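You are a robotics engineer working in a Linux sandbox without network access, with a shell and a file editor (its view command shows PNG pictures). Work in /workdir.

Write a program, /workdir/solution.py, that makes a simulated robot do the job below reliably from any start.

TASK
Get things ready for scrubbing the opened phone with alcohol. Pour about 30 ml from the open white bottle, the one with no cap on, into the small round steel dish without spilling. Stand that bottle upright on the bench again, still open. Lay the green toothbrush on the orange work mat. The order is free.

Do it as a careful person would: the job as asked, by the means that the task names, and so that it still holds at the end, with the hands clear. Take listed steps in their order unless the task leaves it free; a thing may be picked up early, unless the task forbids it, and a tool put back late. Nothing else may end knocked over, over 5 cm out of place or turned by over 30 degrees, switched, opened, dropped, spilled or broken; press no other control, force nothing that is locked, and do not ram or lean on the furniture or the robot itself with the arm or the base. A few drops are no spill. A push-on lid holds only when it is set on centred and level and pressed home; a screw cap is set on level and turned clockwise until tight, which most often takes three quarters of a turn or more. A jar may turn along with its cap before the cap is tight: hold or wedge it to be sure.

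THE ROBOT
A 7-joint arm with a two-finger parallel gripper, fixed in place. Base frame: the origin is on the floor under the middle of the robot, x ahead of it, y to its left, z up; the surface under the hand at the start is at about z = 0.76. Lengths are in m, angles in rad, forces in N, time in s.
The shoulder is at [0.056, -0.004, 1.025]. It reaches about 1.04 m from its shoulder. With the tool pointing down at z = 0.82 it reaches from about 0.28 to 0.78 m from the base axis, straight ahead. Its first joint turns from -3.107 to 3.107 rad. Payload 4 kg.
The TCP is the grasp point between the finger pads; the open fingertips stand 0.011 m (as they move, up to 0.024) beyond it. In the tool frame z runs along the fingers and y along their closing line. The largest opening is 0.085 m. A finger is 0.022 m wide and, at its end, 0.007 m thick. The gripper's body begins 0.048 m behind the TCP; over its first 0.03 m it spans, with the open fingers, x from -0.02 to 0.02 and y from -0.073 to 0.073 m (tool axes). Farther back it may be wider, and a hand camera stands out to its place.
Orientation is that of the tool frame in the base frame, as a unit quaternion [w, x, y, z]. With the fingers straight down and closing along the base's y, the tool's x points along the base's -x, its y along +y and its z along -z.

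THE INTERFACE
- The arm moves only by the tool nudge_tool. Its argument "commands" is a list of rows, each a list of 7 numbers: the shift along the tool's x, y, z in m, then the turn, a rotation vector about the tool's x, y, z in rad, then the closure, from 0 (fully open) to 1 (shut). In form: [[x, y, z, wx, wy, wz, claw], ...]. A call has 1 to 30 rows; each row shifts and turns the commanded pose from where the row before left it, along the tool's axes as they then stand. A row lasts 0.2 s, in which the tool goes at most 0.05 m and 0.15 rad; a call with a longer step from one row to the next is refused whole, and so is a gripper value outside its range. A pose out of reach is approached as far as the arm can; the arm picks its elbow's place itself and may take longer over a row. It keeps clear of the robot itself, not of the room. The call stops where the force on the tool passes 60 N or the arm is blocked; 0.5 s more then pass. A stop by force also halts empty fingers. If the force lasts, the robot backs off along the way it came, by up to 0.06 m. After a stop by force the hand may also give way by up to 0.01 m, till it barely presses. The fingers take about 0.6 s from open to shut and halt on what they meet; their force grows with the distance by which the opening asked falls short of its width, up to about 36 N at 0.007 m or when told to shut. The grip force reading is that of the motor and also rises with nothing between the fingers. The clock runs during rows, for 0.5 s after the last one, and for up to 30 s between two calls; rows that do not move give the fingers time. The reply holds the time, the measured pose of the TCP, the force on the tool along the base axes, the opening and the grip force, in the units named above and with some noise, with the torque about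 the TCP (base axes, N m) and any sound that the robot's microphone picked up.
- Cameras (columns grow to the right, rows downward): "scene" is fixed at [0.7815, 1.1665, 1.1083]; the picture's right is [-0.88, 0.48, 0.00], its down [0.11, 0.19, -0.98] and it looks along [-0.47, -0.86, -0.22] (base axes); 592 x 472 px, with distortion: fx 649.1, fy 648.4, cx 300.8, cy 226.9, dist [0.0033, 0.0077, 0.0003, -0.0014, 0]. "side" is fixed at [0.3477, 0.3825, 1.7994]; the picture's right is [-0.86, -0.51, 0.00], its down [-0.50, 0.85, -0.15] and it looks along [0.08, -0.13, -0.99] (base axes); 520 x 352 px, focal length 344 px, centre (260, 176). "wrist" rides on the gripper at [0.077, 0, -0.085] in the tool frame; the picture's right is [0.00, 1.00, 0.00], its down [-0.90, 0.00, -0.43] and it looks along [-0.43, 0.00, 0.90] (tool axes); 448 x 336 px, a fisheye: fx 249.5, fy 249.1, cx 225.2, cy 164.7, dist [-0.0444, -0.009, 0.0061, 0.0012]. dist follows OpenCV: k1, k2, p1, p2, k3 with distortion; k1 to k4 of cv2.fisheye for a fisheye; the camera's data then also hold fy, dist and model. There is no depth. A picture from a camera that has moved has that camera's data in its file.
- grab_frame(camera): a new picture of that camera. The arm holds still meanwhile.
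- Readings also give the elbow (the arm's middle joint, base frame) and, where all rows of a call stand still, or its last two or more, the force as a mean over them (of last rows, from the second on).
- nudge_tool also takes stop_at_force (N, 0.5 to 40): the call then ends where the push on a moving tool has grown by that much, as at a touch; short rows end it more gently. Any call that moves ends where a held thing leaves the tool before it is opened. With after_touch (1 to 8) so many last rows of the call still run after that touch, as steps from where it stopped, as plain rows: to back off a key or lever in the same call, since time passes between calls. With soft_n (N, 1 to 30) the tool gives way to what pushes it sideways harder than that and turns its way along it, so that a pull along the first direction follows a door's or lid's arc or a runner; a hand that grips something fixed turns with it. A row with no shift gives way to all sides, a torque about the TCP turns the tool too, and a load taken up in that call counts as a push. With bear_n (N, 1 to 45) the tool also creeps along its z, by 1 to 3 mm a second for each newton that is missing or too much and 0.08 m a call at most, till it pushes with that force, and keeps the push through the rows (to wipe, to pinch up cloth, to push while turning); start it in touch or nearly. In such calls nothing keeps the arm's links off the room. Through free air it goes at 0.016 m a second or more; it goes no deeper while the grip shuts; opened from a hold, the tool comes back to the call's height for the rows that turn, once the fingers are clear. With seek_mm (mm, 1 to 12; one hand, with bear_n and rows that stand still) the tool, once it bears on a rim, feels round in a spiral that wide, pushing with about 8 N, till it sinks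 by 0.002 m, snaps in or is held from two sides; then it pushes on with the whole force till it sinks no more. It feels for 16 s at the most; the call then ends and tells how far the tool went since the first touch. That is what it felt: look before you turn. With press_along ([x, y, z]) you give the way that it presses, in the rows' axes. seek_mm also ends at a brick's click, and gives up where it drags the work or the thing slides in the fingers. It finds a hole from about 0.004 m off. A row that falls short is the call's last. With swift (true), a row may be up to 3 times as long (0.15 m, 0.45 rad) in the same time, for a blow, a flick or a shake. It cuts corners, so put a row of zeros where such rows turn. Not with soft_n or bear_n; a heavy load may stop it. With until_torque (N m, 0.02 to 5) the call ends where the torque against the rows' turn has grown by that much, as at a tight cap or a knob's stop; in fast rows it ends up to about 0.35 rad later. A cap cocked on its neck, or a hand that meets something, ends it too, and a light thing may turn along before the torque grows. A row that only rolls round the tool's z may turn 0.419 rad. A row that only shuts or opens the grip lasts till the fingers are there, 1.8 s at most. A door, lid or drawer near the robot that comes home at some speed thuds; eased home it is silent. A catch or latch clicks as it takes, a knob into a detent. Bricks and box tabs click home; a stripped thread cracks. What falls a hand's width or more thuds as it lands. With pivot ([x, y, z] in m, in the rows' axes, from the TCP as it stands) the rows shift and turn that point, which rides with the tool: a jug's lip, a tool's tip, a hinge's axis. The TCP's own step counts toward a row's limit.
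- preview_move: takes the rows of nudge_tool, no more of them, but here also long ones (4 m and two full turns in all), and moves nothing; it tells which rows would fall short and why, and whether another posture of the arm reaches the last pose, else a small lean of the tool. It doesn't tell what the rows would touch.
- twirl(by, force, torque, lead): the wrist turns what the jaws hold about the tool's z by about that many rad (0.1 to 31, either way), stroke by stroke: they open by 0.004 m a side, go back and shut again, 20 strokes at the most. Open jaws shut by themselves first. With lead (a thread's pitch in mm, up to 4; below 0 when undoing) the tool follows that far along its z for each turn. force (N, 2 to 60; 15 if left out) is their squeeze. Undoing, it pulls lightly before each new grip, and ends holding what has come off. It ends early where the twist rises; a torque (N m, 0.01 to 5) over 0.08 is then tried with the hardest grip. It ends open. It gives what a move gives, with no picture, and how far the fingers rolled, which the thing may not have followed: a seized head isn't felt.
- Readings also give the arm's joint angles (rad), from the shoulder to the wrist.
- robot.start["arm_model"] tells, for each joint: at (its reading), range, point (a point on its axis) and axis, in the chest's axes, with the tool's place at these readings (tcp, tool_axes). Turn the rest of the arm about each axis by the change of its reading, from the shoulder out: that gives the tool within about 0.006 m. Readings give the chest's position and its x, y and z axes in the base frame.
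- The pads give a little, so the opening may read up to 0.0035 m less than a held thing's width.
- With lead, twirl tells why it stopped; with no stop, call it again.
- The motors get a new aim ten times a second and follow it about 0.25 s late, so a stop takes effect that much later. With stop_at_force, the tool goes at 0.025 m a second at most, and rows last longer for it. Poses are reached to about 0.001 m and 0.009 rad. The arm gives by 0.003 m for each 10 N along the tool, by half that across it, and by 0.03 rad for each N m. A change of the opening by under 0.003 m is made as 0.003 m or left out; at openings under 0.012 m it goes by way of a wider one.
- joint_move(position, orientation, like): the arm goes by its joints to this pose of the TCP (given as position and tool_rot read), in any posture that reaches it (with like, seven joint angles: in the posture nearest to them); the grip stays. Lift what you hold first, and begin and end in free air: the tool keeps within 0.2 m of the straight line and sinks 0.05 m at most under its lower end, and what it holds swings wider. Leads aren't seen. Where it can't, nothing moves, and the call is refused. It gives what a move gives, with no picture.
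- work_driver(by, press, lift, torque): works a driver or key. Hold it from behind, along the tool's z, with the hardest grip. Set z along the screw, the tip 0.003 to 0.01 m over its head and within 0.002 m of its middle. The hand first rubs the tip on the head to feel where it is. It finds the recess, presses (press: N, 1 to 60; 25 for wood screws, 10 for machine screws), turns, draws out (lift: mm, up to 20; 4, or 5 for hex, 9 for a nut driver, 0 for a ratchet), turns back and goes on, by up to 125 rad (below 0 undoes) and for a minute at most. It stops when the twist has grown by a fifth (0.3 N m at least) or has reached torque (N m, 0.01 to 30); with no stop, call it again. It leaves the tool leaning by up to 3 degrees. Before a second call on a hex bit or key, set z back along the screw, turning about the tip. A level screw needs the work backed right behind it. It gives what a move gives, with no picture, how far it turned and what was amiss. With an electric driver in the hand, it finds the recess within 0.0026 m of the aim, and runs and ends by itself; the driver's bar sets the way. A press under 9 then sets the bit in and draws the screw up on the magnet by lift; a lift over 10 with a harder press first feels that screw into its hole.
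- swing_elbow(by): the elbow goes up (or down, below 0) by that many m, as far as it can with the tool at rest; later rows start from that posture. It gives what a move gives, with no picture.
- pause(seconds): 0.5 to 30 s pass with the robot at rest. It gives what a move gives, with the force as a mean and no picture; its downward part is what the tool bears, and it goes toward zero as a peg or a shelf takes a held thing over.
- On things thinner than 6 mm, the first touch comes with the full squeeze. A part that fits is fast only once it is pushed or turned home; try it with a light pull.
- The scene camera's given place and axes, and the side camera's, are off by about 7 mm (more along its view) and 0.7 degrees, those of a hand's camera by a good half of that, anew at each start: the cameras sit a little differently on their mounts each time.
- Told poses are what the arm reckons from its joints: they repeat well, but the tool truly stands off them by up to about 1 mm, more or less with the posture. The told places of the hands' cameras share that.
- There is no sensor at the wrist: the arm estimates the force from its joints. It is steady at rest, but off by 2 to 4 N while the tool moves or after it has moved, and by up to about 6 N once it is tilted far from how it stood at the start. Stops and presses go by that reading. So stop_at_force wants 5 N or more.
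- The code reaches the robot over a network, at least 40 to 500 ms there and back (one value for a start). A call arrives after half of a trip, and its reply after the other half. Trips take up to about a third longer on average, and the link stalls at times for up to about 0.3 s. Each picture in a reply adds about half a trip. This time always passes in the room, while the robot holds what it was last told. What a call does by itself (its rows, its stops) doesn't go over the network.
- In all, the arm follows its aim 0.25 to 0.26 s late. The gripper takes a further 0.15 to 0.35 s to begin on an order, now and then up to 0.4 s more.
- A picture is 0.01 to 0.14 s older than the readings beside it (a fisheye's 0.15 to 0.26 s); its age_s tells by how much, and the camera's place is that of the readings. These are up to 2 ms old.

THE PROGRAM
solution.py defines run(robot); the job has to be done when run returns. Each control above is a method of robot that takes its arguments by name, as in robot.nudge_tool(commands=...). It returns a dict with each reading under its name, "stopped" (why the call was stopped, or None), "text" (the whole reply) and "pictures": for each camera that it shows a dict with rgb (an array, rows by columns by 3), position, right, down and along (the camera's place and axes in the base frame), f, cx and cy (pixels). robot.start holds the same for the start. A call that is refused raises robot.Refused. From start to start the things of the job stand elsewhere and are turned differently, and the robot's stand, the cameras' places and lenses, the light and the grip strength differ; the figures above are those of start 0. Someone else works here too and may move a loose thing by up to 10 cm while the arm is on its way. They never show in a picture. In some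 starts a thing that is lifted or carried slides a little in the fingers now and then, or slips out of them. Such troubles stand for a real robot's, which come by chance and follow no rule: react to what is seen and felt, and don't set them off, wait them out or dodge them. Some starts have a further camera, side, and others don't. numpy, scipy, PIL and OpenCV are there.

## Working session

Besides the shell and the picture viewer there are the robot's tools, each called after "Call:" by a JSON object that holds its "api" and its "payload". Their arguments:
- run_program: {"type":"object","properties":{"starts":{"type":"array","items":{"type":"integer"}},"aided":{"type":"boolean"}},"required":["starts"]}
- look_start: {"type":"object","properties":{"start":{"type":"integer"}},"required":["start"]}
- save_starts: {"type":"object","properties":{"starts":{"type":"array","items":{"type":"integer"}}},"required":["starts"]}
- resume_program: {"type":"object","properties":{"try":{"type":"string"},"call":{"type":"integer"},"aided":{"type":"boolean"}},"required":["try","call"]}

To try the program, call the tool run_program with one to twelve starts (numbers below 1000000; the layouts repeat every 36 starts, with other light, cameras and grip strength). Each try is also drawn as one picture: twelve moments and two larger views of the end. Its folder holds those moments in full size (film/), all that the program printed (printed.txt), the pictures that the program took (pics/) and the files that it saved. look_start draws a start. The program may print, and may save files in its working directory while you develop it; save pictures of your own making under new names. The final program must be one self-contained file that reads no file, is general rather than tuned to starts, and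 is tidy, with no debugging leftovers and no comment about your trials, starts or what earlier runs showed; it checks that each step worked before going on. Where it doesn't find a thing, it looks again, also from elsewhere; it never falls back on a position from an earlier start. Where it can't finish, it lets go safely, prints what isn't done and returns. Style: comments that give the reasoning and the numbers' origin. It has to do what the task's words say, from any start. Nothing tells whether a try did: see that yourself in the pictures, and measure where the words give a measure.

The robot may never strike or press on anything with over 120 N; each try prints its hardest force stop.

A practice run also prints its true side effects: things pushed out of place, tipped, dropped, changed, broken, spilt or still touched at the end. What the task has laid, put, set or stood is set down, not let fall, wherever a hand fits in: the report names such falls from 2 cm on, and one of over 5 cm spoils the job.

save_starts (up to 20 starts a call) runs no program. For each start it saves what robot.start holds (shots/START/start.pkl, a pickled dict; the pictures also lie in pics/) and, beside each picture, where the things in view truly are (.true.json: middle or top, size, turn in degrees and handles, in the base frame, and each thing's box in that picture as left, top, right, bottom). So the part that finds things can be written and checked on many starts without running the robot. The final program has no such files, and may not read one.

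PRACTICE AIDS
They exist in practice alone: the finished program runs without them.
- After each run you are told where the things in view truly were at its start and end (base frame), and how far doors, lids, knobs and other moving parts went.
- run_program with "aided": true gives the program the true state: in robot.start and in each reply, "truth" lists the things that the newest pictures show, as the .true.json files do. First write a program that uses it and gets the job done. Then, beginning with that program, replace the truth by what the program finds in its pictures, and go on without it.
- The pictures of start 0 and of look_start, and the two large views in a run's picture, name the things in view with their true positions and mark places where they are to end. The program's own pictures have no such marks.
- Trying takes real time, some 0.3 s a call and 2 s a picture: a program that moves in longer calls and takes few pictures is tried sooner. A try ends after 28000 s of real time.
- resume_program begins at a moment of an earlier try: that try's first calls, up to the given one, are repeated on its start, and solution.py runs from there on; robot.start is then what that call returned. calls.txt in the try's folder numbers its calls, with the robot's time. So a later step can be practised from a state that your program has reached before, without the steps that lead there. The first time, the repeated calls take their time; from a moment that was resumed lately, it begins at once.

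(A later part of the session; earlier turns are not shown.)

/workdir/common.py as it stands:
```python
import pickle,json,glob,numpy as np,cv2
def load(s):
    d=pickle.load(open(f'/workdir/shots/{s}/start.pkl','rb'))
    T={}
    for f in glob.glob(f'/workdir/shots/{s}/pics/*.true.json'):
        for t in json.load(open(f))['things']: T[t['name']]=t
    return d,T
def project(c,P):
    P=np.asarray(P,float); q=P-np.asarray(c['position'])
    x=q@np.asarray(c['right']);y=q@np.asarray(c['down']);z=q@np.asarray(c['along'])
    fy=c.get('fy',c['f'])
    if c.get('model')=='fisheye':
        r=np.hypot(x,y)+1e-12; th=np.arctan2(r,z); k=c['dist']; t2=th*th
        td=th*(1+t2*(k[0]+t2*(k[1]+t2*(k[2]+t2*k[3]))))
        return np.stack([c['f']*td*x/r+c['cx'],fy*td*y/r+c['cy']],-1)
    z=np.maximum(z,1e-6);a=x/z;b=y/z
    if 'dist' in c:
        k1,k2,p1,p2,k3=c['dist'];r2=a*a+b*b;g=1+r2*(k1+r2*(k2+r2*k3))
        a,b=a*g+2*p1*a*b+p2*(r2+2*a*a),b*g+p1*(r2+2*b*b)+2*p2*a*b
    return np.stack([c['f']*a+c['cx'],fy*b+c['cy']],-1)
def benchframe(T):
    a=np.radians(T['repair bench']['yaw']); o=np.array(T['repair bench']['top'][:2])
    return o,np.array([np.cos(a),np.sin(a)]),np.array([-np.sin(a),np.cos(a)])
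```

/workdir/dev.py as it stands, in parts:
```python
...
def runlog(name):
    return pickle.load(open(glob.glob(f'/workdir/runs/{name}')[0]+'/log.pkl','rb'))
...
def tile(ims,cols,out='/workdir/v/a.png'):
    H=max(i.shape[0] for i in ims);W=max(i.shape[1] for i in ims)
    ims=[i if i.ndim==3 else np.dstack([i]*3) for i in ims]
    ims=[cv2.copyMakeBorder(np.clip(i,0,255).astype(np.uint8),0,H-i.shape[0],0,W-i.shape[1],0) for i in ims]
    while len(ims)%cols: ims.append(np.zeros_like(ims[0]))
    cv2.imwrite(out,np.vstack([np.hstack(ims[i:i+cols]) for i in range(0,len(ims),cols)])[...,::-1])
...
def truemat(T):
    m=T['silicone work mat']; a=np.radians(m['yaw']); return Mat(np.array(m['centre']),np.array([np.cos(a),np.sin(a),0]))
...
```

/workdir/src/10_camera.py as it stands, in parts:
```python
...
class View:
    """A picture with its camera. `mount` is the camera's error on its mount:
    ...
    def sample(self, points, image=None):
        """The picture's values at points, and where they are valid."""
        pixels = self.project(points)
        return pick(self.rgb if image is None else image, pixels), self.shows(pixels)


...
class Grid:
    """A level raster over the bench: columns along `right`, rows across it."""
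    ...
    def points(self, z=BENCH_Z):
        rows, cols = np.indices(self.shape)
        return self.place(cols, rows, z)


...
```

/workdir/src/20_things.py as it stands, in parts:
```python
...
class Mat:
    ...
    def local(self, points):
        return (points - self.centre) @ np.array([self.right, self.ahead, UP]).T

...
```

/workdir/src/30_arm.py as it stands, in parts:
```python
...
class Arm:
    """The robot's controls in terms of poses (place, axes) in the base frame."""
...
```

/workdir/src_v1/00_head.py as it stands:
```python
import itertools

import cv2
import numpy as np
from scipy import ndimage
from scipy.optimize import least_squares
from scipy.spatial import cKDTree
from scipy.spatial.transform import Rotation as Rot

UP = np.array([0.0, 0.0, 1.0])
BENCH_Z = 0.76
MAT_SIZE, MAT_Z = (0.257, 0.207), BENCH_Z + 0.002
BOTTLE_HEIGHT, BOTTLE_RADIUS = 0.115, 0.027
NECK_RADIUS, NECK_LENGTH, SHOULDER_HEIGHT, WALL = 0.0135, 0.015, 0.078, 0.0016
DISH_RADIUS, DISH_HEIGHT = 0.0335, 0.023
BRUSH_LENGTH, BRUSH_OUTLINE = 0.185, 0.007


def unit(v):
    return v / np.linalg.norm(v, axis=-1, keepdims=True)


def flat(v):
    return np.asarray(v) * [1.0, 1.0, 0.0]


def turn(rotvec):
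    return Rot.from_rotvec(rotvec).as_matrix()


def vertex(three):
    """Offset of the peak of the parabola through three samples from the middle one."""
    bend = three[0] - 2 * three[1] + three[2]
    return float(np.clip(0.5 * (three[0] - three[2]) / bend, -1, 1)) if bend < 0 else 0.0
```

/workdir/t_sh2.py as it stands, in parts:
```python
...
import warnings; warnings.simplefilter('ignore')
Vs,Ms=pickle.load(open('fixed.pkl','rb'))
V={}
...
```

Call:
{"api": "run_program", "payload": {"starts": [1010,1038,1028,1050,1014]}}

```text
start 1010: the program ran to its end; ended at 26 s after 29 calls; force stops 0; side effects: scope head is still touched; picture: runs/021_start1010/film.png
truly, at the start (base frame, m): alcohol refill bottle middle [0.568, 0.301, 0.817], turned 33.0 degrees; steel dish middle [0.438, 0.439, 0.771], turned -45.0 degrees; repair bench top [0.595, 0.396, 0.76], turned -45.0 degrees; cleaning toothbrush middle [0.374, 0.23, 0.766], turned -109.0 degrees; silicone work mat middle [0.25, 0.343, 0.761], turned -47.0 degrees; microscope boom middle [0.173, 0.562, 0.987], turned to -0.0 degrees (shut 0.0, open 40.0); ring light lead middle [0.068, 0.505, 0.916]; microscope head middle [0.133, 0.419, 1.034], slid to -0.0003 (shut -0.02, open 0.02); focus knob middle [0.264, 0.502, 0.995], turned to -2.5 degrees (shut -180.0, open 180.0); white usb plug middle [0.062, 0.503, 1.176], turned -45.0 degrees; red usb plug middle [0.046, 0.488, 1.176], turned -45.0 degrees; stereo microscope middle [0.022, 0.58, 0.94], turned -45.0 degrees; long white charging lead middle [0.03, 0.442, 0.832]; red charging lead middle [0.022, 0.438, 0.838]; zoom knob middle [0.142, 0.349, 1.045], turned to 0.0 degrees (shut 0.0, open 270.0); short white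 charging lead middle [-0.028, 0.429, 0.88]
truly, at the end (base frame, m): alcohol refill bottle middle [0.568, 0.301, 0.817], turned 33.0 degrees; steel dish middle [0.438, 0.439, 0.771], turned -45.0 degrees; repair bench top [0.595, 0.396, 0.76], turned -45.0 degrees; cleaning toothbrush middle [0.374, 0.23, 0.766], turned -109.0 degrees; silicone work mat middle [0.25, 0.343, 0.761], turned -47.0 degrees; microscope boom middle [0.173, 0.562, 0.987], turned to -0.0 degrees (shut 0.0, open 40.0); focus knob middle [0.264, 0.502, 0.995], turned to -2.4 degrees (shut -180.0, open 180.0); microscope head middle [0.133, 0.419, 1.034], slid to -0.0003 (shut -0.02, open 0.02); ring light lead middle [0.068, 0.505, 0.916]; white usb plug middle [0.062, 0.503, 1.176], turned -45.0 degrees; red usb plug middle [0.046, 0.488, 1.176], turned -45.0 degrees; cream usb plug middle [0.013, 0.455, 1.176], turned -45.0 degrees; zoom knob middle [0.142, 0.348, 1.045], turned to 0.0 degrees (shut 0.0, open 270.0); white usb plug middle [-0.02, 0.436, 1.176], turned -45.0 degrees; long white charging lead middle [0.03, 0.442, 0.832]; stereo microscope middle [0.022, 0.58, 0.94], turned -45.0 degrees
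truly, parts that move: microscope boom turns from 0 (shut) to 40 (open) degrees: -0 at the start, -0 to 0.2 on the way, -0 at the end; microscope head slides from -20 (shut) to 20 (open) mm: -0.3 at the start, -0.3 to -0.3 on the way, -0.3 at the end; focus knob turns from -180 (shut) to 180 (open) degrees: -2.5 at the start, -2.5 to -2.4 on the way, -2.4 at the end; zoom knob turns from 0 (shut) to 270 (open) degrees: 0 at the start, 0 to 0 on the way, 0 at the end
Not done: the pour and the toothbrush, since the hand is hemmed in.

start 1038: the program ran to its end; ended at 166 s after 92 calls; force stops 0; side effects: none; picture: runs/021_start1038/film.png
truly, at the start (base frame, m): alcohol refill bottle middle [0.528, 0.417, 0.817], turned 36.0 degrees; steel dish middle [0.438, 0.509, 0.771], turned -45.0 degrees; repair bench top [0.594, 0.466, 0.76], turned -45.0 degrees; cleaning toothbrush middle [0.374, 0.301, 0.766], turned -109.0 degrees; silicone work mat middle [0.25, 0.414, 0.761], turned -47.0 degrees; zoom knob middle [0.14, 0.419, 1.043], turned to 0.0 degrees (shut 0.0, open 270.0); microscope head middle [0.132, 0.489, 1.032], slid to -0.0017 (shut -0.02, open 0.02); cream usb plug middle [0.013, 0.525, 1.176], turned -45.0 degrees; white usb plug middle [-0.02, 0.506, 1.176], turned -45.0 degrees; red usb plug middle [0.046, 0.559, 1.176], turned -45.0 degrees; white usb plug middle [0.062, 0.574, 1.176], turned -45.0 degrees; focus knob middle [0.263, 0.572, 0.995], turned to -15.4 degrees (shut -180.0, open 180.0); microscope boom middle [0.173, 0.632, 0.987], turned to -0.3 degrees (shut 0.0, open 40.0); ring light lead middle [0.067, 0.576, 0.915]; short white charging lead middle [-0.028, 0.499, 0.88]; red charging lead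 middle [0.022, 0.509, 0.838]
truly, at the end (base frame, m): alcohol refill bottle middle [0.527, 0.417, 0.817], turned 30.0 degrees; steel dish middle [0.438, 0.509, 0.771], turned -45.0 degrees; repair bench top [0.594, 0.466, 0.76], turned -45.0 degrees; cleaning toothbrush middle [0.298, 0.362, 0.767], turned -113.0 degrees; silicone work mat middle [0.25, 0.414, 0.761], turned -47.0 degrees; charging board middle [0.303, 0.306, 0.763], turned -117.0 degrees; phone main board middle [0.253, 0.399, 0.763], turned -28.0 degrees; zoom knob middle [0.14, 0.419, 1.043], turned to 0.0 degrees (shut 0.0, open 270.0); tin lid middle [0.379, 0.461, 0.77], turned -45.0 degrees; focus knob middle [0.263, 0.572, 0.995], turned to -15.4 degrees (shut -180.0, open 180.0); solder paste tin middle [0.379, 0.461, 0.766], turned -45.0 degrees; microscope head middle [0.132, 0.489, 1.032], slid to -0.0017 (shut -0.02, open 0.02); phone battery middle [0.203, 0.477, 0.766], turned -51.0 degrees; opened phone middle [0.191, 0.467, 0.765], turned -51.0 degrees; cotton scrap middle [0.323, 0.181, 0.761]; spout cap middle [0.399, 0.584, 0.867], turned -45.0 degrees
truly, parts that move: zoom knob turns from 0 (shut) to 270 (open) degrees: 0 at the start, 0 to 0 on the way, 0 at the end; microscope head slides from -20 (shut) to 20 (open) mm: -1.7 at the start, -1.7 to -1.7 on the way, -1.7 at the end; focus knob turns from -180 (shut) to 180 (open) degrees: -15.4 at the start, -15.4 to -15.4 on the way, -15.4 at the end; microscope boom turns from 0 (shut) to 40 (open) degrees: -0.3 at the start, -0.3 to -0.3 on the way, -0.3 at the end; syringe plunger slides from 0 (shut) to 19 (open) mm: 0 at the start, 0 to 0 on the way, 0 at the end; heating plate dial turns from 0 (shut) to 180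 (open) degrees: 0 at the start, 0 to 0 on the way, 0 at the end; heating plate button slides from 0 (shut) to 2 (open) mm: -0 at the start, -0 to -0 on the way, -0 at the end; bottle side slides from 0 (shut) to 5 (open) mm: -0 at the start, -0 to -0 on the way, -0 at the end
Poured 28 ml into the dish; the bottle stands on the bench again.
The toothbrush lies on the mat.

start 1028: the program ran to its end; ended at 198 s after 93 calls; force stops 0; side effects: none; picture: runs/021_start1028/film.png
truly, at the start (base frame, m): alcohol refill bottle middle [0.545, 0.433, 0.817], turned 126.0 degrees; steel dish middle [0.475, 0.559, 0.771], turned -121.0 degrees; repair bench top [0.63, 0.501, 0.76], turned -45.0 degrees; cleaning toothbrush middle [0.409, 0.336, 0.766], turned -109.0 degrees; silicone work mat middle [0.285, 0.449, 0.761], turned -47.0 degrees; zoom knob middle [0.178, 0.455, 1.045], turned to 0.0 degrees (shut 0.0, open 270.0); microscope head middle [0.168, 0.525, 1.034], slid to -0.0003 (shut -0.02, open 0.02); short white charging lead middle [0.007, 0.535, 0.88]; white usb plug middle [0.016, 0.542, 1.176], turned -45.0 degrees; cream usb plug middle [0.049, 0.561, 1.176], turned -45.0 degrees; red charging lead middle [0.058, 0.544, 0.838]; long white charging lead middle [0.065, 0.548, 0.832]; ring light lead middle [0.103, 0.611, 0.916]; cream charging lead middle [0.041, 0.537, 0.806]; red usb plug middle [0.082, 0.594, 1.176], turned -45.0 degrees; white usb plug middle [0.098, 0.61, 1.176], turned -45.0 degrees
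truly, at the end (base frame, m): alcohol refill bottle middle [0.544, 0.434, 0.817], turned 127.0 degrees; steel dish middle [0.475, 0.559, 0.771], turned -121.0 degrees; repair bench top [0.63, 0.501, 0.76], turned -45.0 degrees; cleaning toothbrush middle [0.335, 0.393, 0.767], turned -117.0 degrees; silicone work mat middle [0.285, 0.449, 0.761], turned -47.0 degrees; zoom knob middle [0.243, 0.495, 1.045], turned to 0.0 degrees (shut 0.0, open 270.0); charging board middle [0.339, 0.341, 0.763], turned -117.0 degrees; phone main board middle [0.289, 0.435, 0.763], turned -28.0 degrees; tin lid middle [0.414, 0.496, 0.77], turned -45.0 degrees; microscope head middle [0.216, 0.561, 1.033], slid to -0.0005 (shut -0.02, open 0.02); solder paste tin middle [0.414, 0.496, 0.766], turned -45.0 degrees; phone battery middle [0.239, 0.513, 0.766], turned -51.0 degrees; opened phone middle [0.227, 0.503, 0.765], turned -51.0 degrees; cotton scrap middle [0.358, 0.216, 0.761]; syringe plunger middle [0.474, 0.263, 0.771], slid to 0.0 (shut 0.0, open 0.019); spout cap middle [0.435, 0.619, 0.867], turned -45.0 degrees
truly, parts that move: zoom knob turns from 0 (shut) to 270 (open) degrees: 0 at the start, 0 to 0 on the way, 0 at the end; microscope head slides from -20 (shut) to 20 (open) mm: -0.3 at the start, -0.5 to -0.3 on the way, -0.5 at the end; syringe plunger slides from 0 (shut) to 19 (open) mm: 0 at the start, 0 to 0 on the way, 0 at the end; heating plate dial turns from 0 (shut) to 180 (open) degrees: 0 at the start, 0 to 0 on the way, 0 at the end; heating plate button slides from 0 (shut) to 2 (open) mm: -0 at the start, -0 to -0 on the way, -0 at the end; focus knob turns from -180 (shut) to 180 (open) degrees: -4.6 at the start, -4.6 to -4.6 on the way, -4.6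 at the end; bottle side slides from 0 (shut) to 5 (open) mm: -0 at the start, -0 to -0 on the way, -0 at the end
Poured 31 ml into the dish; the bottle stands on the bench again.
The toothbrush lies on the mat.

start 1050: the program ran to its end; ended at 139 s after 91 calls; force stops 0; side effects: none; picture: runs/021_start1050/film.png
truly, at the start (base frame, m): alcohol refill bottle middle [0.69, 0.331, 0.817], turned 94.0 degrees; steel dish middle [0.544, 0.474, 0.771], turned -45.0 degrees; repair bench top [0.701, 0.431, 0.76], turned -45.0 degrees; cleaning toothbrush middle [0.48, 0.266, 0.766], turned -109.0 degrees; silicone work mat middle [0.356, 0.378, 0.761], turned -47.0 degrees; small display middle [0.596, -0.03, 0.761], turned -44.0 degrees; button phone board middle [0.566, 0.132, 0.768], turned -51.0 degrees; button phone housing middle [0.547, 0.141, 0.763], turned -62.0 degrees; syringe plunger middle [0.544, 0.192, 0.771], slid to 0.0 (shut 0.0, open 0.019); foam gasket middle [0.532, 0.178, 0.76], turned -64.0 degrees; flux syringe middle [0.61, 0.226, 0.77], turned 27.0 degrees; bath start button middle [0.685, -0.176, 0.81], slid to -0.0 (shut 0.0, open 0.002); charging board middle [0.409, 0.27, 0.763], turned -117.0 degrees; large data plug middle [0.518, -0.242, 0.763], turned -45.0 degrees; zoom knob middle [0.248, 0.384, 1.045], turned to 0.0 degrees (shut 0.0, open 270.0); plastic opening wedge middle [0.602, 0.258, 0.762], turned -57.0 degrees
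truly, at the end (base frame, m): alcohol refill bottle middle [0.689, 0.33, 0.817], turned 90.0 degrees; steel dish middle [0.544, 0.474, 0.771], turned -45.0 degrees; repair bench top [0.701, 0.431, 0.76], turned -45.0 degrees; cleaning toothbrush middle [0.407, 0.324, 0.767], turned -117.0 degrees; silicone work mat middle [0.356, 0.378, 0.761], turned -47.0 degrees; charging board middle [0.409, 0.27, 0.763], turned -117.0 degrees; phone main board middle [0.359, 0.364, 0.763], turned -28.0 degrees; zoom knob middle [0.248, 0.384, 1.045], turned to 0.0 degrees (shut 0.0, open 270.0); tin lid middle [0.485, 0.425, 0.77], turned -45.0 degrees; focus knob middle [0.37, 0.538, 0.995], turned to -2.5 degrees (shut -180.0, open 180.0); solder paste tin middle [0.485, 0.425, 0.766], turned -45.0 degrees; microscope head middle [0.239, 0.455, 1.034], slid to -0.0003 (shut -0.02, open 0.02); phone battery middle [0.309, 0.442, 0.766], turned -51.0 degrees; opened phone middle [0.298, 0.432, 0.765], turned -51.0 degrees; syringe plunger middle [0.544, 0.192, 0.771], slid to 0.0 (shut 0.0, open 0.019); spout cap middle [0.505, 0.548, 0.867], turned -45.0 degrees
truly, parts that move: syringe plunger slides from 0 (shut) to 19 (open) mm: 0 at the start, 0 to 0 on the way, 0 at the end; bath start button slides from 0 (shut) to 2 (open) mm: -0 at the start, -0 to -0 on the way, -0 at the end; zoom knob turns from 0 (shut) to 270 (open) degrees: 0 at the start, 0 to 0 on the way, 0 at the end; microscope head slides from -20 (shut) to 20 (open) mm: -0.3 at the start, -0.3 to -0.3 on the way, -0.3 at the end; focus knob turns from -180 (shut) to 180 (open) degrees: -2.5 at the start, -2.5 to -2.5 on the way, -2.5 at the end; heating plate dial turns from 0 (shut) to 180 (open) degrees: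 0 at the start, 0 to 0 on the way, 0 at the end; heating plate button slides from 0 (shut) to 2 (open) mm: -0 at the start, -0 to -0 on the way, -0 at the end; bottle side slides from 0 (shut) to 5 (open) mm: -0 at the start, -0 to -0 on the way, -0 at the end
Poured 32 ml into the dish; the bottle stands on the bench again.
The toothbrush lies on the mat.

start 1014: the program ran to its end; ended at 156 s after 92 calls; force stops 0; side effects: none; picture: runs/021_start1014/film.png
truly, at the start (base frame, m): alcohol refill bottle middle [0.69, 0.331, 0.817], turned 94.0 degrees; steel dish middle [0.544, 0.474, 0.771], turned -45.0 degrees; repair bench top [0.701, 0.431, 0.76], turned -45.0 degrees; cleaning toothbrush middle [0.48, 0.265, 0.766], turned -109.0 degrees; silicone work mat middle [0.356, 0.378, 0.761], turned -47.0 degrees; cream usb plug middle [0.12, 0.49, 1.176], turned -45.0 degrees; red usb plug middle [0.153, 0.523, 1.176], turned -45.0 degrees; white usb plug middle [0.168, 0.539, 1.176], turned -45.0 degrees; zoom knob middle [0.248, 0.384, 1.045], turned to 0.0 degrees (shut 0.0, open 270.0); microscope head middle [0.239, 0.455, 1.034], slid to -0.0003 (shut -0.02, open 0.02); short white charging lead middle [0.078, 0.464, 0.88]; ring light lead middle [0.174, 0.541, 0.916]; microscope boom middle [0.28, 0.597, 0.987], turned to -0.0 degrees (shut 0.0, open 40.0); focus knob middle [0.37, 0.538, 0.995], turned to -2.5 degrees (shut -180.0, open 180.0); red charging lead middle [0.128, 0.473, 0.838]; long white charging lead middle [0.136, 0.477, 0.832]
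truly, at the end (base frame, m): alcohol refill bottle middle [0.69, 0.329, 0.817], turned 94.0 degrees; steel dish middle [0.544, 0.474, 0.771], turned -45.0 degrees; repair bench top [0.701, 0.431, 0.76], turned -45.0 degrees; cleaning toothbrush middle [0.406, 0.326, 0.767], turned -113.0 degrees; silicone work mat middle [0.356, 0.378, 0.761], turned -47.0 degrees; charging board middle [0.409, 0.27, 0.763], turned -117.0 degrees; phone main board middle [0.359, 0.364, 0.763], turned -28.0 degrees; zoom knob middle [0.248, 0.384, 1.045], turned to 0.0 degrees (shut 0.0, open 270.0); tin lid middle [0.485, 0.425, 0.77], turned -45.0 degrees; focus knob middle [0.37, 0.538, 0.995], turned to -2.5 degrees (shut -180.0, open 180.0); solder paste tin middle [0.485, 0.425, 0.766], turned -45.0 degrees; microscope head middle [0.239, 0.455, 1.034], slid to -0.0003 (shut -0.02, open 0.02); phone battery middle [0.309, 0.442, 0.766], turned -51.0 degrees; opened phone middle [0.298, 0.432, 0.765], turned -51.0 degrees; spout cap middle [0.506, 0.548, 0.867], turned -45.0 degrees; syringe plunger middle [0.544, 0.192, 0.771], slid to 0.0 (shut 0.0, open 0.019)
truly, parts that move: zoom knob turns from 0 (shut) to 270 (open) degrees: 0 at the start, 0 to 0 on the way, 0 at the end; microscope head slides from -20 (shut) to 20 (open) mm: -0.3 at the start, -0.3 to -0.3 on the way, -0.3 at the end; microscope boom turns from 0 (shut) to 40 (open) degrees: -0 at the start, -0 to -0 on the way, -0 at the end; focus knob turns from -180 (shut) to 180 (open) degrees: -2.5 at the start, -2.5 to -2.5 on the way, -2.5 at the end; syringe plunger slides from 0 (shut) to 19 (open) mm: 0 at the start, 0 to 0 on the way, 0 at the end; heating plate dial turns from 0 (shut) to 180 (open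) degrees: 0 at the start, 0 to 0 on the way, 0 at the end; heating plate button slides from 0 (shut) to 2 (open) mm: -0 at the start, -0 to -0 on the way, -0 at the end; bottle side slides from 0 (shut) to 5 (open) mm: -0 at the start, -0 to -0 on the way, -0 at the end
Poured 28 ml into the dish; the bottle stands on the bench again.
The toothbrush lies on the mat.
```

```bash
cd /workdir; for s in 1010 1028; do echo == $s; grep -vE "^(rim|fall|held|level|gap)" runs/021_start$s/debug.txt | cut -c1-260; done; cat > t_w.py <<'E'
exec(open('dev.py').read())
from common import load
for s in map(int,sys.argv[2:]):
    log=runlog(f'{sys.argv[1]}_start{s}'); d,T=load(s); m=truemat(T)
    for n,k,r in log[:30]:
        if n in('start','nudge_tool','joint_move'):
            print(n,len(k.get('commands',[])),r['clock'],m.local(np.array(r['position'])).round(3),r['contact_force'],r.get('torque'),m.local(np.array(r['elbow'])).round(2),np.round(r['joint angles'],2),str(r.get('stopped'))[:60])
            if n=='joint_move': break
E
python t_w.py 021 1010 1028
```

```text
== 1010
way 31 [-0.245  0.061  0.993]
touch stopped in row 2: the force on the tool changed by as much as was asked; the commanded pose now lies on the row's line, as far along as the tool got [-1.8, -3.3, 2.3]
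way 30 [-0.259  0.072  1.011]
touch stopped in row 1: the force on the tool changed by as much as was asked; the commanded pose now lies on the row's line, as far along as the tool got [-0.8, -2.7, 1.4]
way 31 [-0.26   0.077  1.012]
touch stopped in row 1: the force on the tool changed by as much as was asked; the commanded pose now lies on the row's line, as far along as the tool got [-1.9, -2.8, 1.0]
way 31 [-0.258  0.074  1.013]
touch stopped in row 3: the force on the tool changed by as much as was asked; the commanded pose now lies on the row's line, as far along as the tool got [1.2, 0.5, -0.7]
way 29 [-0.234  0.078  1.036]
touch stopped in row 1: the force on the tool changed by as much as was asked; the commanded pose now lies on the row's line, as far along as the tool got [-0.2, -0.5, -0.4]
== 1028
way 31 [-0.108 -0.218  1.018]
travel -0.0233 -0.0233
travel 0.03 0.03
travel 0.03 0.03
travel 0.03 0.03
misfit 0.0008
bottle 0.8128
dish 0.6346
plan 0.0214 [-15.   0.  30.] -1 [ 0.245  0.65  -1.     2.075 -1.106 -0.925  1.05 ]
travel 0.03 0.03
dishfit 0.7301 [-0.001 -0.001  0.   ]
top 90.8595
down True [0.004 0.05  0.6  ] [-0.8, -0.6, 0.7]
brush 0.0289 (1, 0) [ 0.206  0.708 -1.     1.51   0.612  1.261 -0.046]
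travel 0.03 -0.016
laid None [-0.  0. -0.]
start 0 0.0 [-0.251  0.058  0.993] [0.0, 0.0, 0.0] [0.0, 0.0, 0.0] [-0.07 -0.19  1.35] [ 1.59  0.67  0.27  1.09 -0.17  1.41  1.79] None
nudge_tool 30 2.6 [-0.267  0.073  1.011] [-1.8, -3.3, 2.3] [0.26, -0.13, 0.1] [-0.08 -0.18  1.34] [ 1.57  0.73  0.26  0.91 -0.18  1.52  1.78] stopped in row 2: the force on the tool changed by as much a
nudge_tool 30 8.2 [-0.266  0.074  1.012] [-0.8, -2.7, 1.4] [0.22, -0.04, 0.2] [-0.08 -0.18  1.34] [ 1.57  0.72  0.25  0.92 -0.17  1.52  1.78] stopped in row 1: the force on the tool changed by as much a
nudge_tool 30 13.8 [-0.265  0.074  1.013] [-1.9, -2.8, 1.0] [0.3, -0.12, 0.15] [-0.08 -0.18  1.34] [ 1.56  0.72  0.25  0.93 -0.17  1.51  1.79] stopped in row 1: the force on the tool changed by as much a
nudge_tool 30 20.7 [-0.241  0.075  1.036] [1.2, 0.5, -0.7] [0.14, 0.2, -0.1] [-0.06 -0.18  1.35] [ 1.53  0.67  0.24  0.93 -0.15  1.56  1.8 ] stopped in row 3: the force on the tool changed by as much a
nudge_tool 29 26.3 [-0.24   0.075  1.037] [-0.2, -0.5, -0.4] [0.23, 0.11, -0.02] [-0.06 -0.18  1.35] [ 1.53  0.67  0.24  0.93 -0.15  1.56  1.8 ] stopped in row 1: the force on the tool changed by as much a
start 0 0.0 [-0.102 -0.222  1.018] [0.0, 0.0, 0.0] [0.0, 0.0, 0.0] [ 0.12 -0.41  1.44] [ 1.52  0.19 -0.07  1.74  0.01  1.21  1.54] None
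nudge_tool 30 13.6 [-0.108 -0.304  1.161] [-0.7, 0.9, 0.8] [-0.06, -0.09, 0.05] [ 0.2  -0.38  1.43] [ 0.65  0.25 -1.44  1.43  0.24  1.68  1.08] None
nudge_tool 1 15.6 [-0.094 -0.304  1.146] [0.4, 0.7, 0.5] [-0.11, 0.17, 0.18] [ 0.21 -0.39  1.44] [ 0.49  0.21 -1.52  1.51  0.21  1.62  1.14] None
joint_move 0 20.6 [ 0.175 -0.082  1.05 ] [-0.2, 0.1, -0.4] [0.12, 0.19, 0.14] [ 0.18 -0.51  1.44] [ 0.7  -0.08 -0.04  2.02 -0.01  0.77  0.03] None
```

View /workdir/runs/021_start1028/film.png

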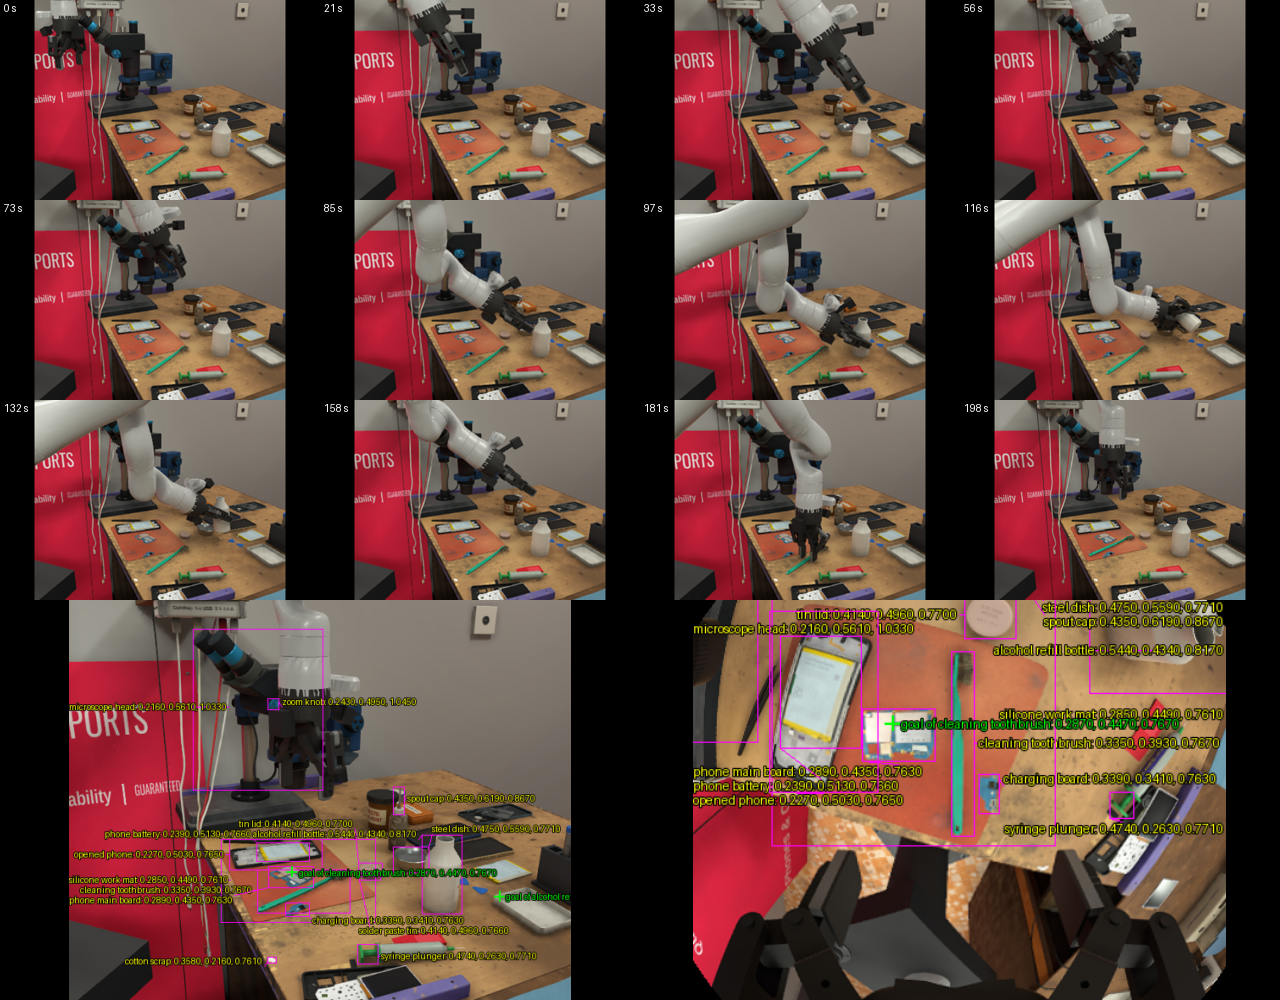

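```bash
cd /workdir; cat > t_pole.py <<'E'
exec(open('dev.py').read())
import warnings; warnings.simplefilter('ignore')
log=runlog('021_start1028'); print(log[1][2]['text'][:900]); print(log[1][2].keys())
log=runlog('021_start1010'); print(log[1][2]['text'][:900])
Vs,Ms=pickle.load(open('fixed.pkl','rb'))
V={}
for k,(pic,at,axes) in Vs.items():
    v=View(pic); v.at,v.axes=at,axes; V[k]=v
ims=[]
for z in (0.75,1.0,1.25):
    st=[]
    g=Grid(np.array([0,0.1,0]),(.5,.5),.001)
    for (s,n),v in V.items():
        if n!='side': continue
        c,ok=v.sample(g.points(z)); st.append(np.where(ok[...,None],c,np.nan).astype(np.float32))
    im=np.nan_to_num(np.nanmedian(st,0))[::-1].copy()*1.4
    for i in range(0,500,50):
        cv2.line(im,(i,0),(i,500),(0,200,0),1); cv2.putText(im,'%.2f'%(i/1000-.25),(i+1,496),0,.35,(255,255,0))
        cv2.line(im,(0,i),(500,i),(0,200,0),1); cv2.putText(im,'%.2f'%(.35-i/1000),(1,i+10),0,.35,(255,255,0))
    ims.append(im)
tile(ims,3)
E
python t_pole.py
```

```text
clock: 13.6
position: [-0.0109, 0.3212, 1.1608]
tool_rot: [-0.001, 0.0, 1.0, -0.001]
contact_force: [-0.7, 0.9, 0.8]
torque: [-0.06, -0.09, 0.05]
finger_gap: 0.0851
grip_force: 0.0
joint angles: [0.651, 0.246, -1.445, 1.426, 0.244, 1.681, 1.075]
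elbow: [0.1441, 0.05, 1.4339]
out of reach, approached as far as the arm can: row 13 (row 13: the arm would meet the robot's body; short by 0.012 m and 0.0 rad)
joints allow a turn about the tool's z of: [0.0, 0.0]
chest position: [-0.0, 0.0001, 1.0247]
chest axes: [[1.0, 0.0, 0.0], [0.0, 1.0, 0.0], [0.0, 0.0, 1.0]]
dict_keys(['stopped', 'text', 'clock', 'position', 'tool_rot', 'contact_force', 'torque', 'finger_gap', 'grip_force', 'joint angles', 'elbow', 'out of reach, approached as far as the arm can', "joints allow a turn about the tool's z of", 'chest position', 'chest axes', 'pictures'])
clock: 2.6
position: [0.1209, 0.5883, 1.0114]
tool_rot: [-0.003, -0.005, 1.0, -0.002]
contact_force: [-1.8, -3.3, 2.3]
torque: [0.26, -0.13, 0.1]
finger_gap: 0.0851
grip_force: 0.0
joint angles: [1.569, 0.728, 0.257, 0.913, -0.176, 1.525, 1.784]
elbow: [0.0661, 0.2809, 1.338]
joints allow a turn about the tool's z of: [5.061, -1.396]
chest position: [-0.0, -0.0002, 1.0247]
chest axes: [[1.0, 0.0, 0.0001], [0.0, 1.0, 0.0001], [-0.0001, -0.0001, 1.0]]
stopped in row 2: the force on the tool changed by as much as was asked; the commanded pose now lies on the row's line, as far along as the tool got
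```

View /workdir/v/a.png

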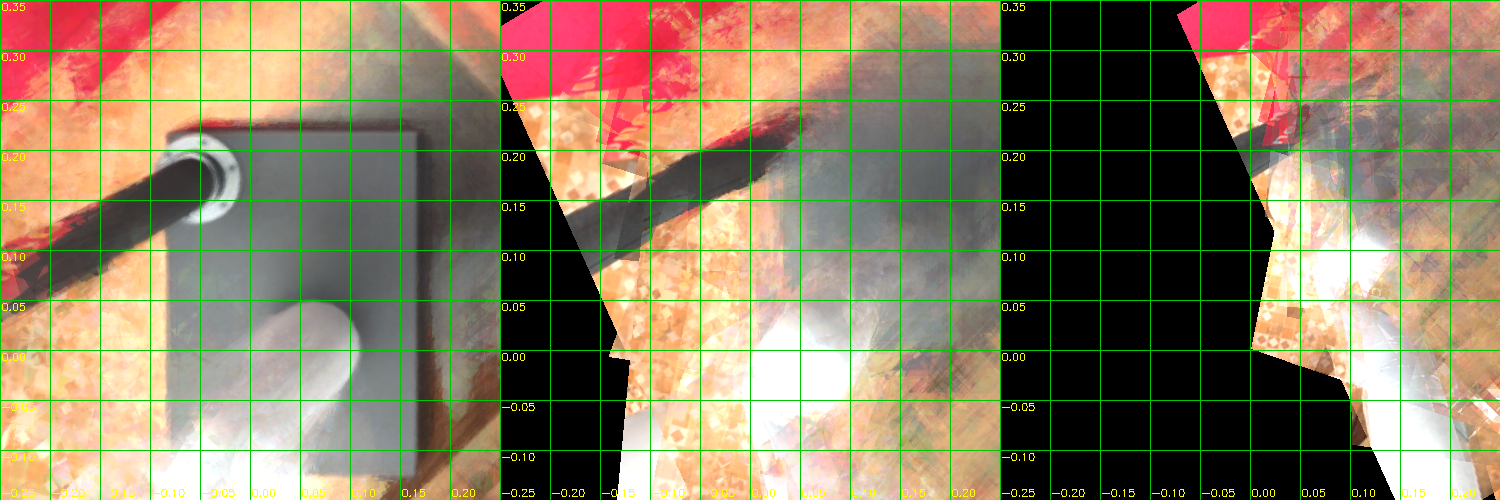

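```bash
cd /workdir; cat src/00_head.py src/30_arm.py > solution.py; cat >> solution.py <<'E'
def DEBUG(*a): pass
def run(robot):
    arm=Arm(robot); p,A=arm.pose
    out=open('map.txt','w')
    for z in (1.0,1.1,1.2):
        for b in (10,30,45,60,70,80,88):
            P=[np.array([p[0],p[1],z])]+[np.array([r*np.cos(np.radians(b)),r*np.sin(np.radians(b)),z]) for r in np.arange(.38,.13,-.01)]
            rows=[[*(A.T@(q-o)).tolist(),0,0,0,0] for o,q in zip([p]+P[:-1],P)]
            r=robot.preview_move(commands=rows)
            print(z,b,r['text'][:170].replace('\n',' | '),file=out)
E
```

```text
(no output)
```

Call:
{"api": "run_program", "payload": {"starts": [1008], "aided": true}}

```text
start 1008: the program ran to its end; ended at 3 s after 21 calls; force stops 0; side effects: none; picture: runs/022_start1008/film.png
truly, at the start (base frame, m): alcohol refill bottle middle [0.597, 0.478, 0.817], turned 101.0 degrees; steel dish middle [0.516, 0.574, 0.771], turned 35.0 degrees; repair bench top [0.63, 0.572, 0.76], turned -45.0 degrees; cleaning toothbrush middle [0.409, 0.407, 0.766], turned -109.0 degrees; silicone work mat middle [0.285, 0.52, 0.761], turned -47.0 degrees; zoom knob middle [0.178, 0.525, 1.045], turned to 0.0 degrees (shut 0.0, open 270.0); microscope head middle [0.168, 0.596, 1.034], slid to -0.0003 (shut -0.02, open 0.02); focus knob middle [0.3, 0.679, 0.995], turned to -2.5 degrees (shut -180.0, open 180.0); red usb plug middle [0.082, 0.665, 1.176], turned -45.0 degrees; ring light lead middle [0.103, 0.682, 0.916]; white usb plug middle [0.098, 0.68, 1.176], turned -45.0 degrees; short white charging lead middle [0.007, 0.606, 0.88]; phone main board middle [0.289, 0.505, 0.763], turned -28.0 degrees; red charging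 lead middle [0.058, 0.615, 0.838]; long white charging lead middle [0.065, 0.619, 0.832]; microscope boom middle [0.209, 0.739, 0.987], turned to -0.0 degrees (shut 0.0, open 40.0)
truly, at the end (base frame, m): alcohol refill bottle middle [0.597, 0.478, 0.817], turned 101.0 degrees; steel dish middle [0.516, 0.574, 0.771], turned 35.0 degrees; repair bench top [0.63, 0.572, 0.76], turned -45.0 degrees; cleaning toothbrush middle [0.409, 0.407, 0.766], turned -109.0 degrees; silicone work mat middle [0.285, 0.52, 0.761], turned -47.0 degrees; zoom knob middle [0.178, 0.525, 1.045], turned to 0.0 degrees (shut 0.0, open 270.0); microscope head middle [0.168, 0.596, 1.034], slid to -0.0003 (shut -0.02, open 0.02); focus knob middle [0.3, 0.679, 0.995], turned to -2.5 degrees (shut -180.0, open 180.0); red usb plug middle [0.082, 0.665, 1.176], turned -45.0 degrees; ring light lead middle [0.103, 0.682, 0.916]; white usb plug middle [0.098, 0.68, 1.176], turned -45.0 degrees; short white charging lead middle [0.007, 0.606, 0.88]; phone main board middle [0.289, 0.505, 0.763], turned -28.0 degrees; red charging lead middle [0.058, 0.615, 0.838]; long white charging lead middle [0.065, 0.619, 0.832]; microscope boom middle [0.209, 0.739, 0.987], turned to -0.0 degrees (shut 0.0, open 40.0)
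truly, parts that move: zoom knob turns from 0 (shut) to 270 (open) degrees: 0 at the start, 0 to 0 on the way, 0 at the end; microscope head slides from -20 (shut) to 20 (open) mm: -0.3 at the start, -0.3 to -0.3 on the way, -0.3 at the end; focus knob turns from -180 (shut) to 180 (open) degrees: -2.5 at the start, -2.5 to -2.5 on the way, -2.5 at the end; microscope boom turns from 0 (shut) to 40 (open) degrees: -0 at the start, -0 to -0 on the way, -0 at the end
```

```bash
cd /workdir; cat runs/*_start1008/map.txt | cut -c1-150
```

```text
1.0 10 would fall short: row 24, 25, 26 (row 24: the arm would meet the robot's body; short by 0.004 m and 0.0 rad; no clear posture reaches the last 
1.0 30 would fall short: row 25, 26 (row 25: the arm would meet the robot's body; short by 0.009 m and 0.0 rad; no clear posture reaches the last pose
1.0 45 would fall short: row 26 (row 26: the arm would meet the robot's body; short by 0.011 m and 0.0 rad; no clear posture reaches the last pose fro
1.0 60 would fall short: row 26 (row 26: the arm would meet the robot's body; short by 0.01 m and 0.0 rad; no clear posture reaches the last pose from
1.0 70 would fall short: row 21, 22, 23, 24, 25, 26 (row 21: the arm would meet the robot's body; short by 0.013 m and 0.0 rad; no clear posture reach
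1.0 80 would fall short: row 18, 19, 20, 21, 22, 23, 24, 25, 26 (row 18: the arm would meet the robot's body; short by 0.01 m and 0.0 rad; no clear po
1.0 88 would fall short: row 16, 17, 18, 19, 20, 21, 22, 23, 24, 25, 26 (row 16: the arm would meet the robot's body; short by 0.006 m and 0.0 rad; no
1.1 10 every row is in reach
1.1 30 every row is in reach
1.1 45 every row is in reach
1.1 60 every row is in reach
1.1 70 would fall short: row 21, 22, 23, 24, 25, 26 (row 21: the arm would meet the robot's body; short by 0.013 m and 0.0 rad; no clear posture reach
1.1 80 would fall short: row 18, 19, 20, 21, 22, 23, 24, 25, 26 (row 18: the arm would meet the robot's body; short by 0.01 m and 0.0 rad; no clear po
1.1 88 would fall short: row 16, 17, 18, 19, 20, 21, 22, 23, 24, 25, 26 (row 16: the arm would meet the robot's body; short by 0.006 m and 0.0 rad; no
1.2 10 every row is in reach
1.2 30 every row is in reach
1.2 45 every row is in reach
1.2 60 would fall short: row 19, 20, 21, 22, 23, 24, 25, 26 (row 19: the arm would meet the robot's body; short by 0.005 m and 0.0 rad; no clear postu
1.2 70 would fall short: row 16, 17, 18, 19, 20, 21, 22, 23, 24, 25, 26 (row 16: the arm would meet the robot's body; short by 0.004 m and 0.0 rad; no
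1.2 80 would fall short: row 11, 12, 13, 14, 15, 16, 17, 18, 19, 20, 21, 22, 23, 24, 25, 26 (row 11: the arm would meet the robot's body; short by 0.0
1.2 88 would fall short: row 7, 8, 9, 10, 11, 12, 13, 14, 15, 16, 17, 18, 19, 20, 21, 22, 23, 24, 25, 26 (row 7: the arm would meet the robot's body; 
```

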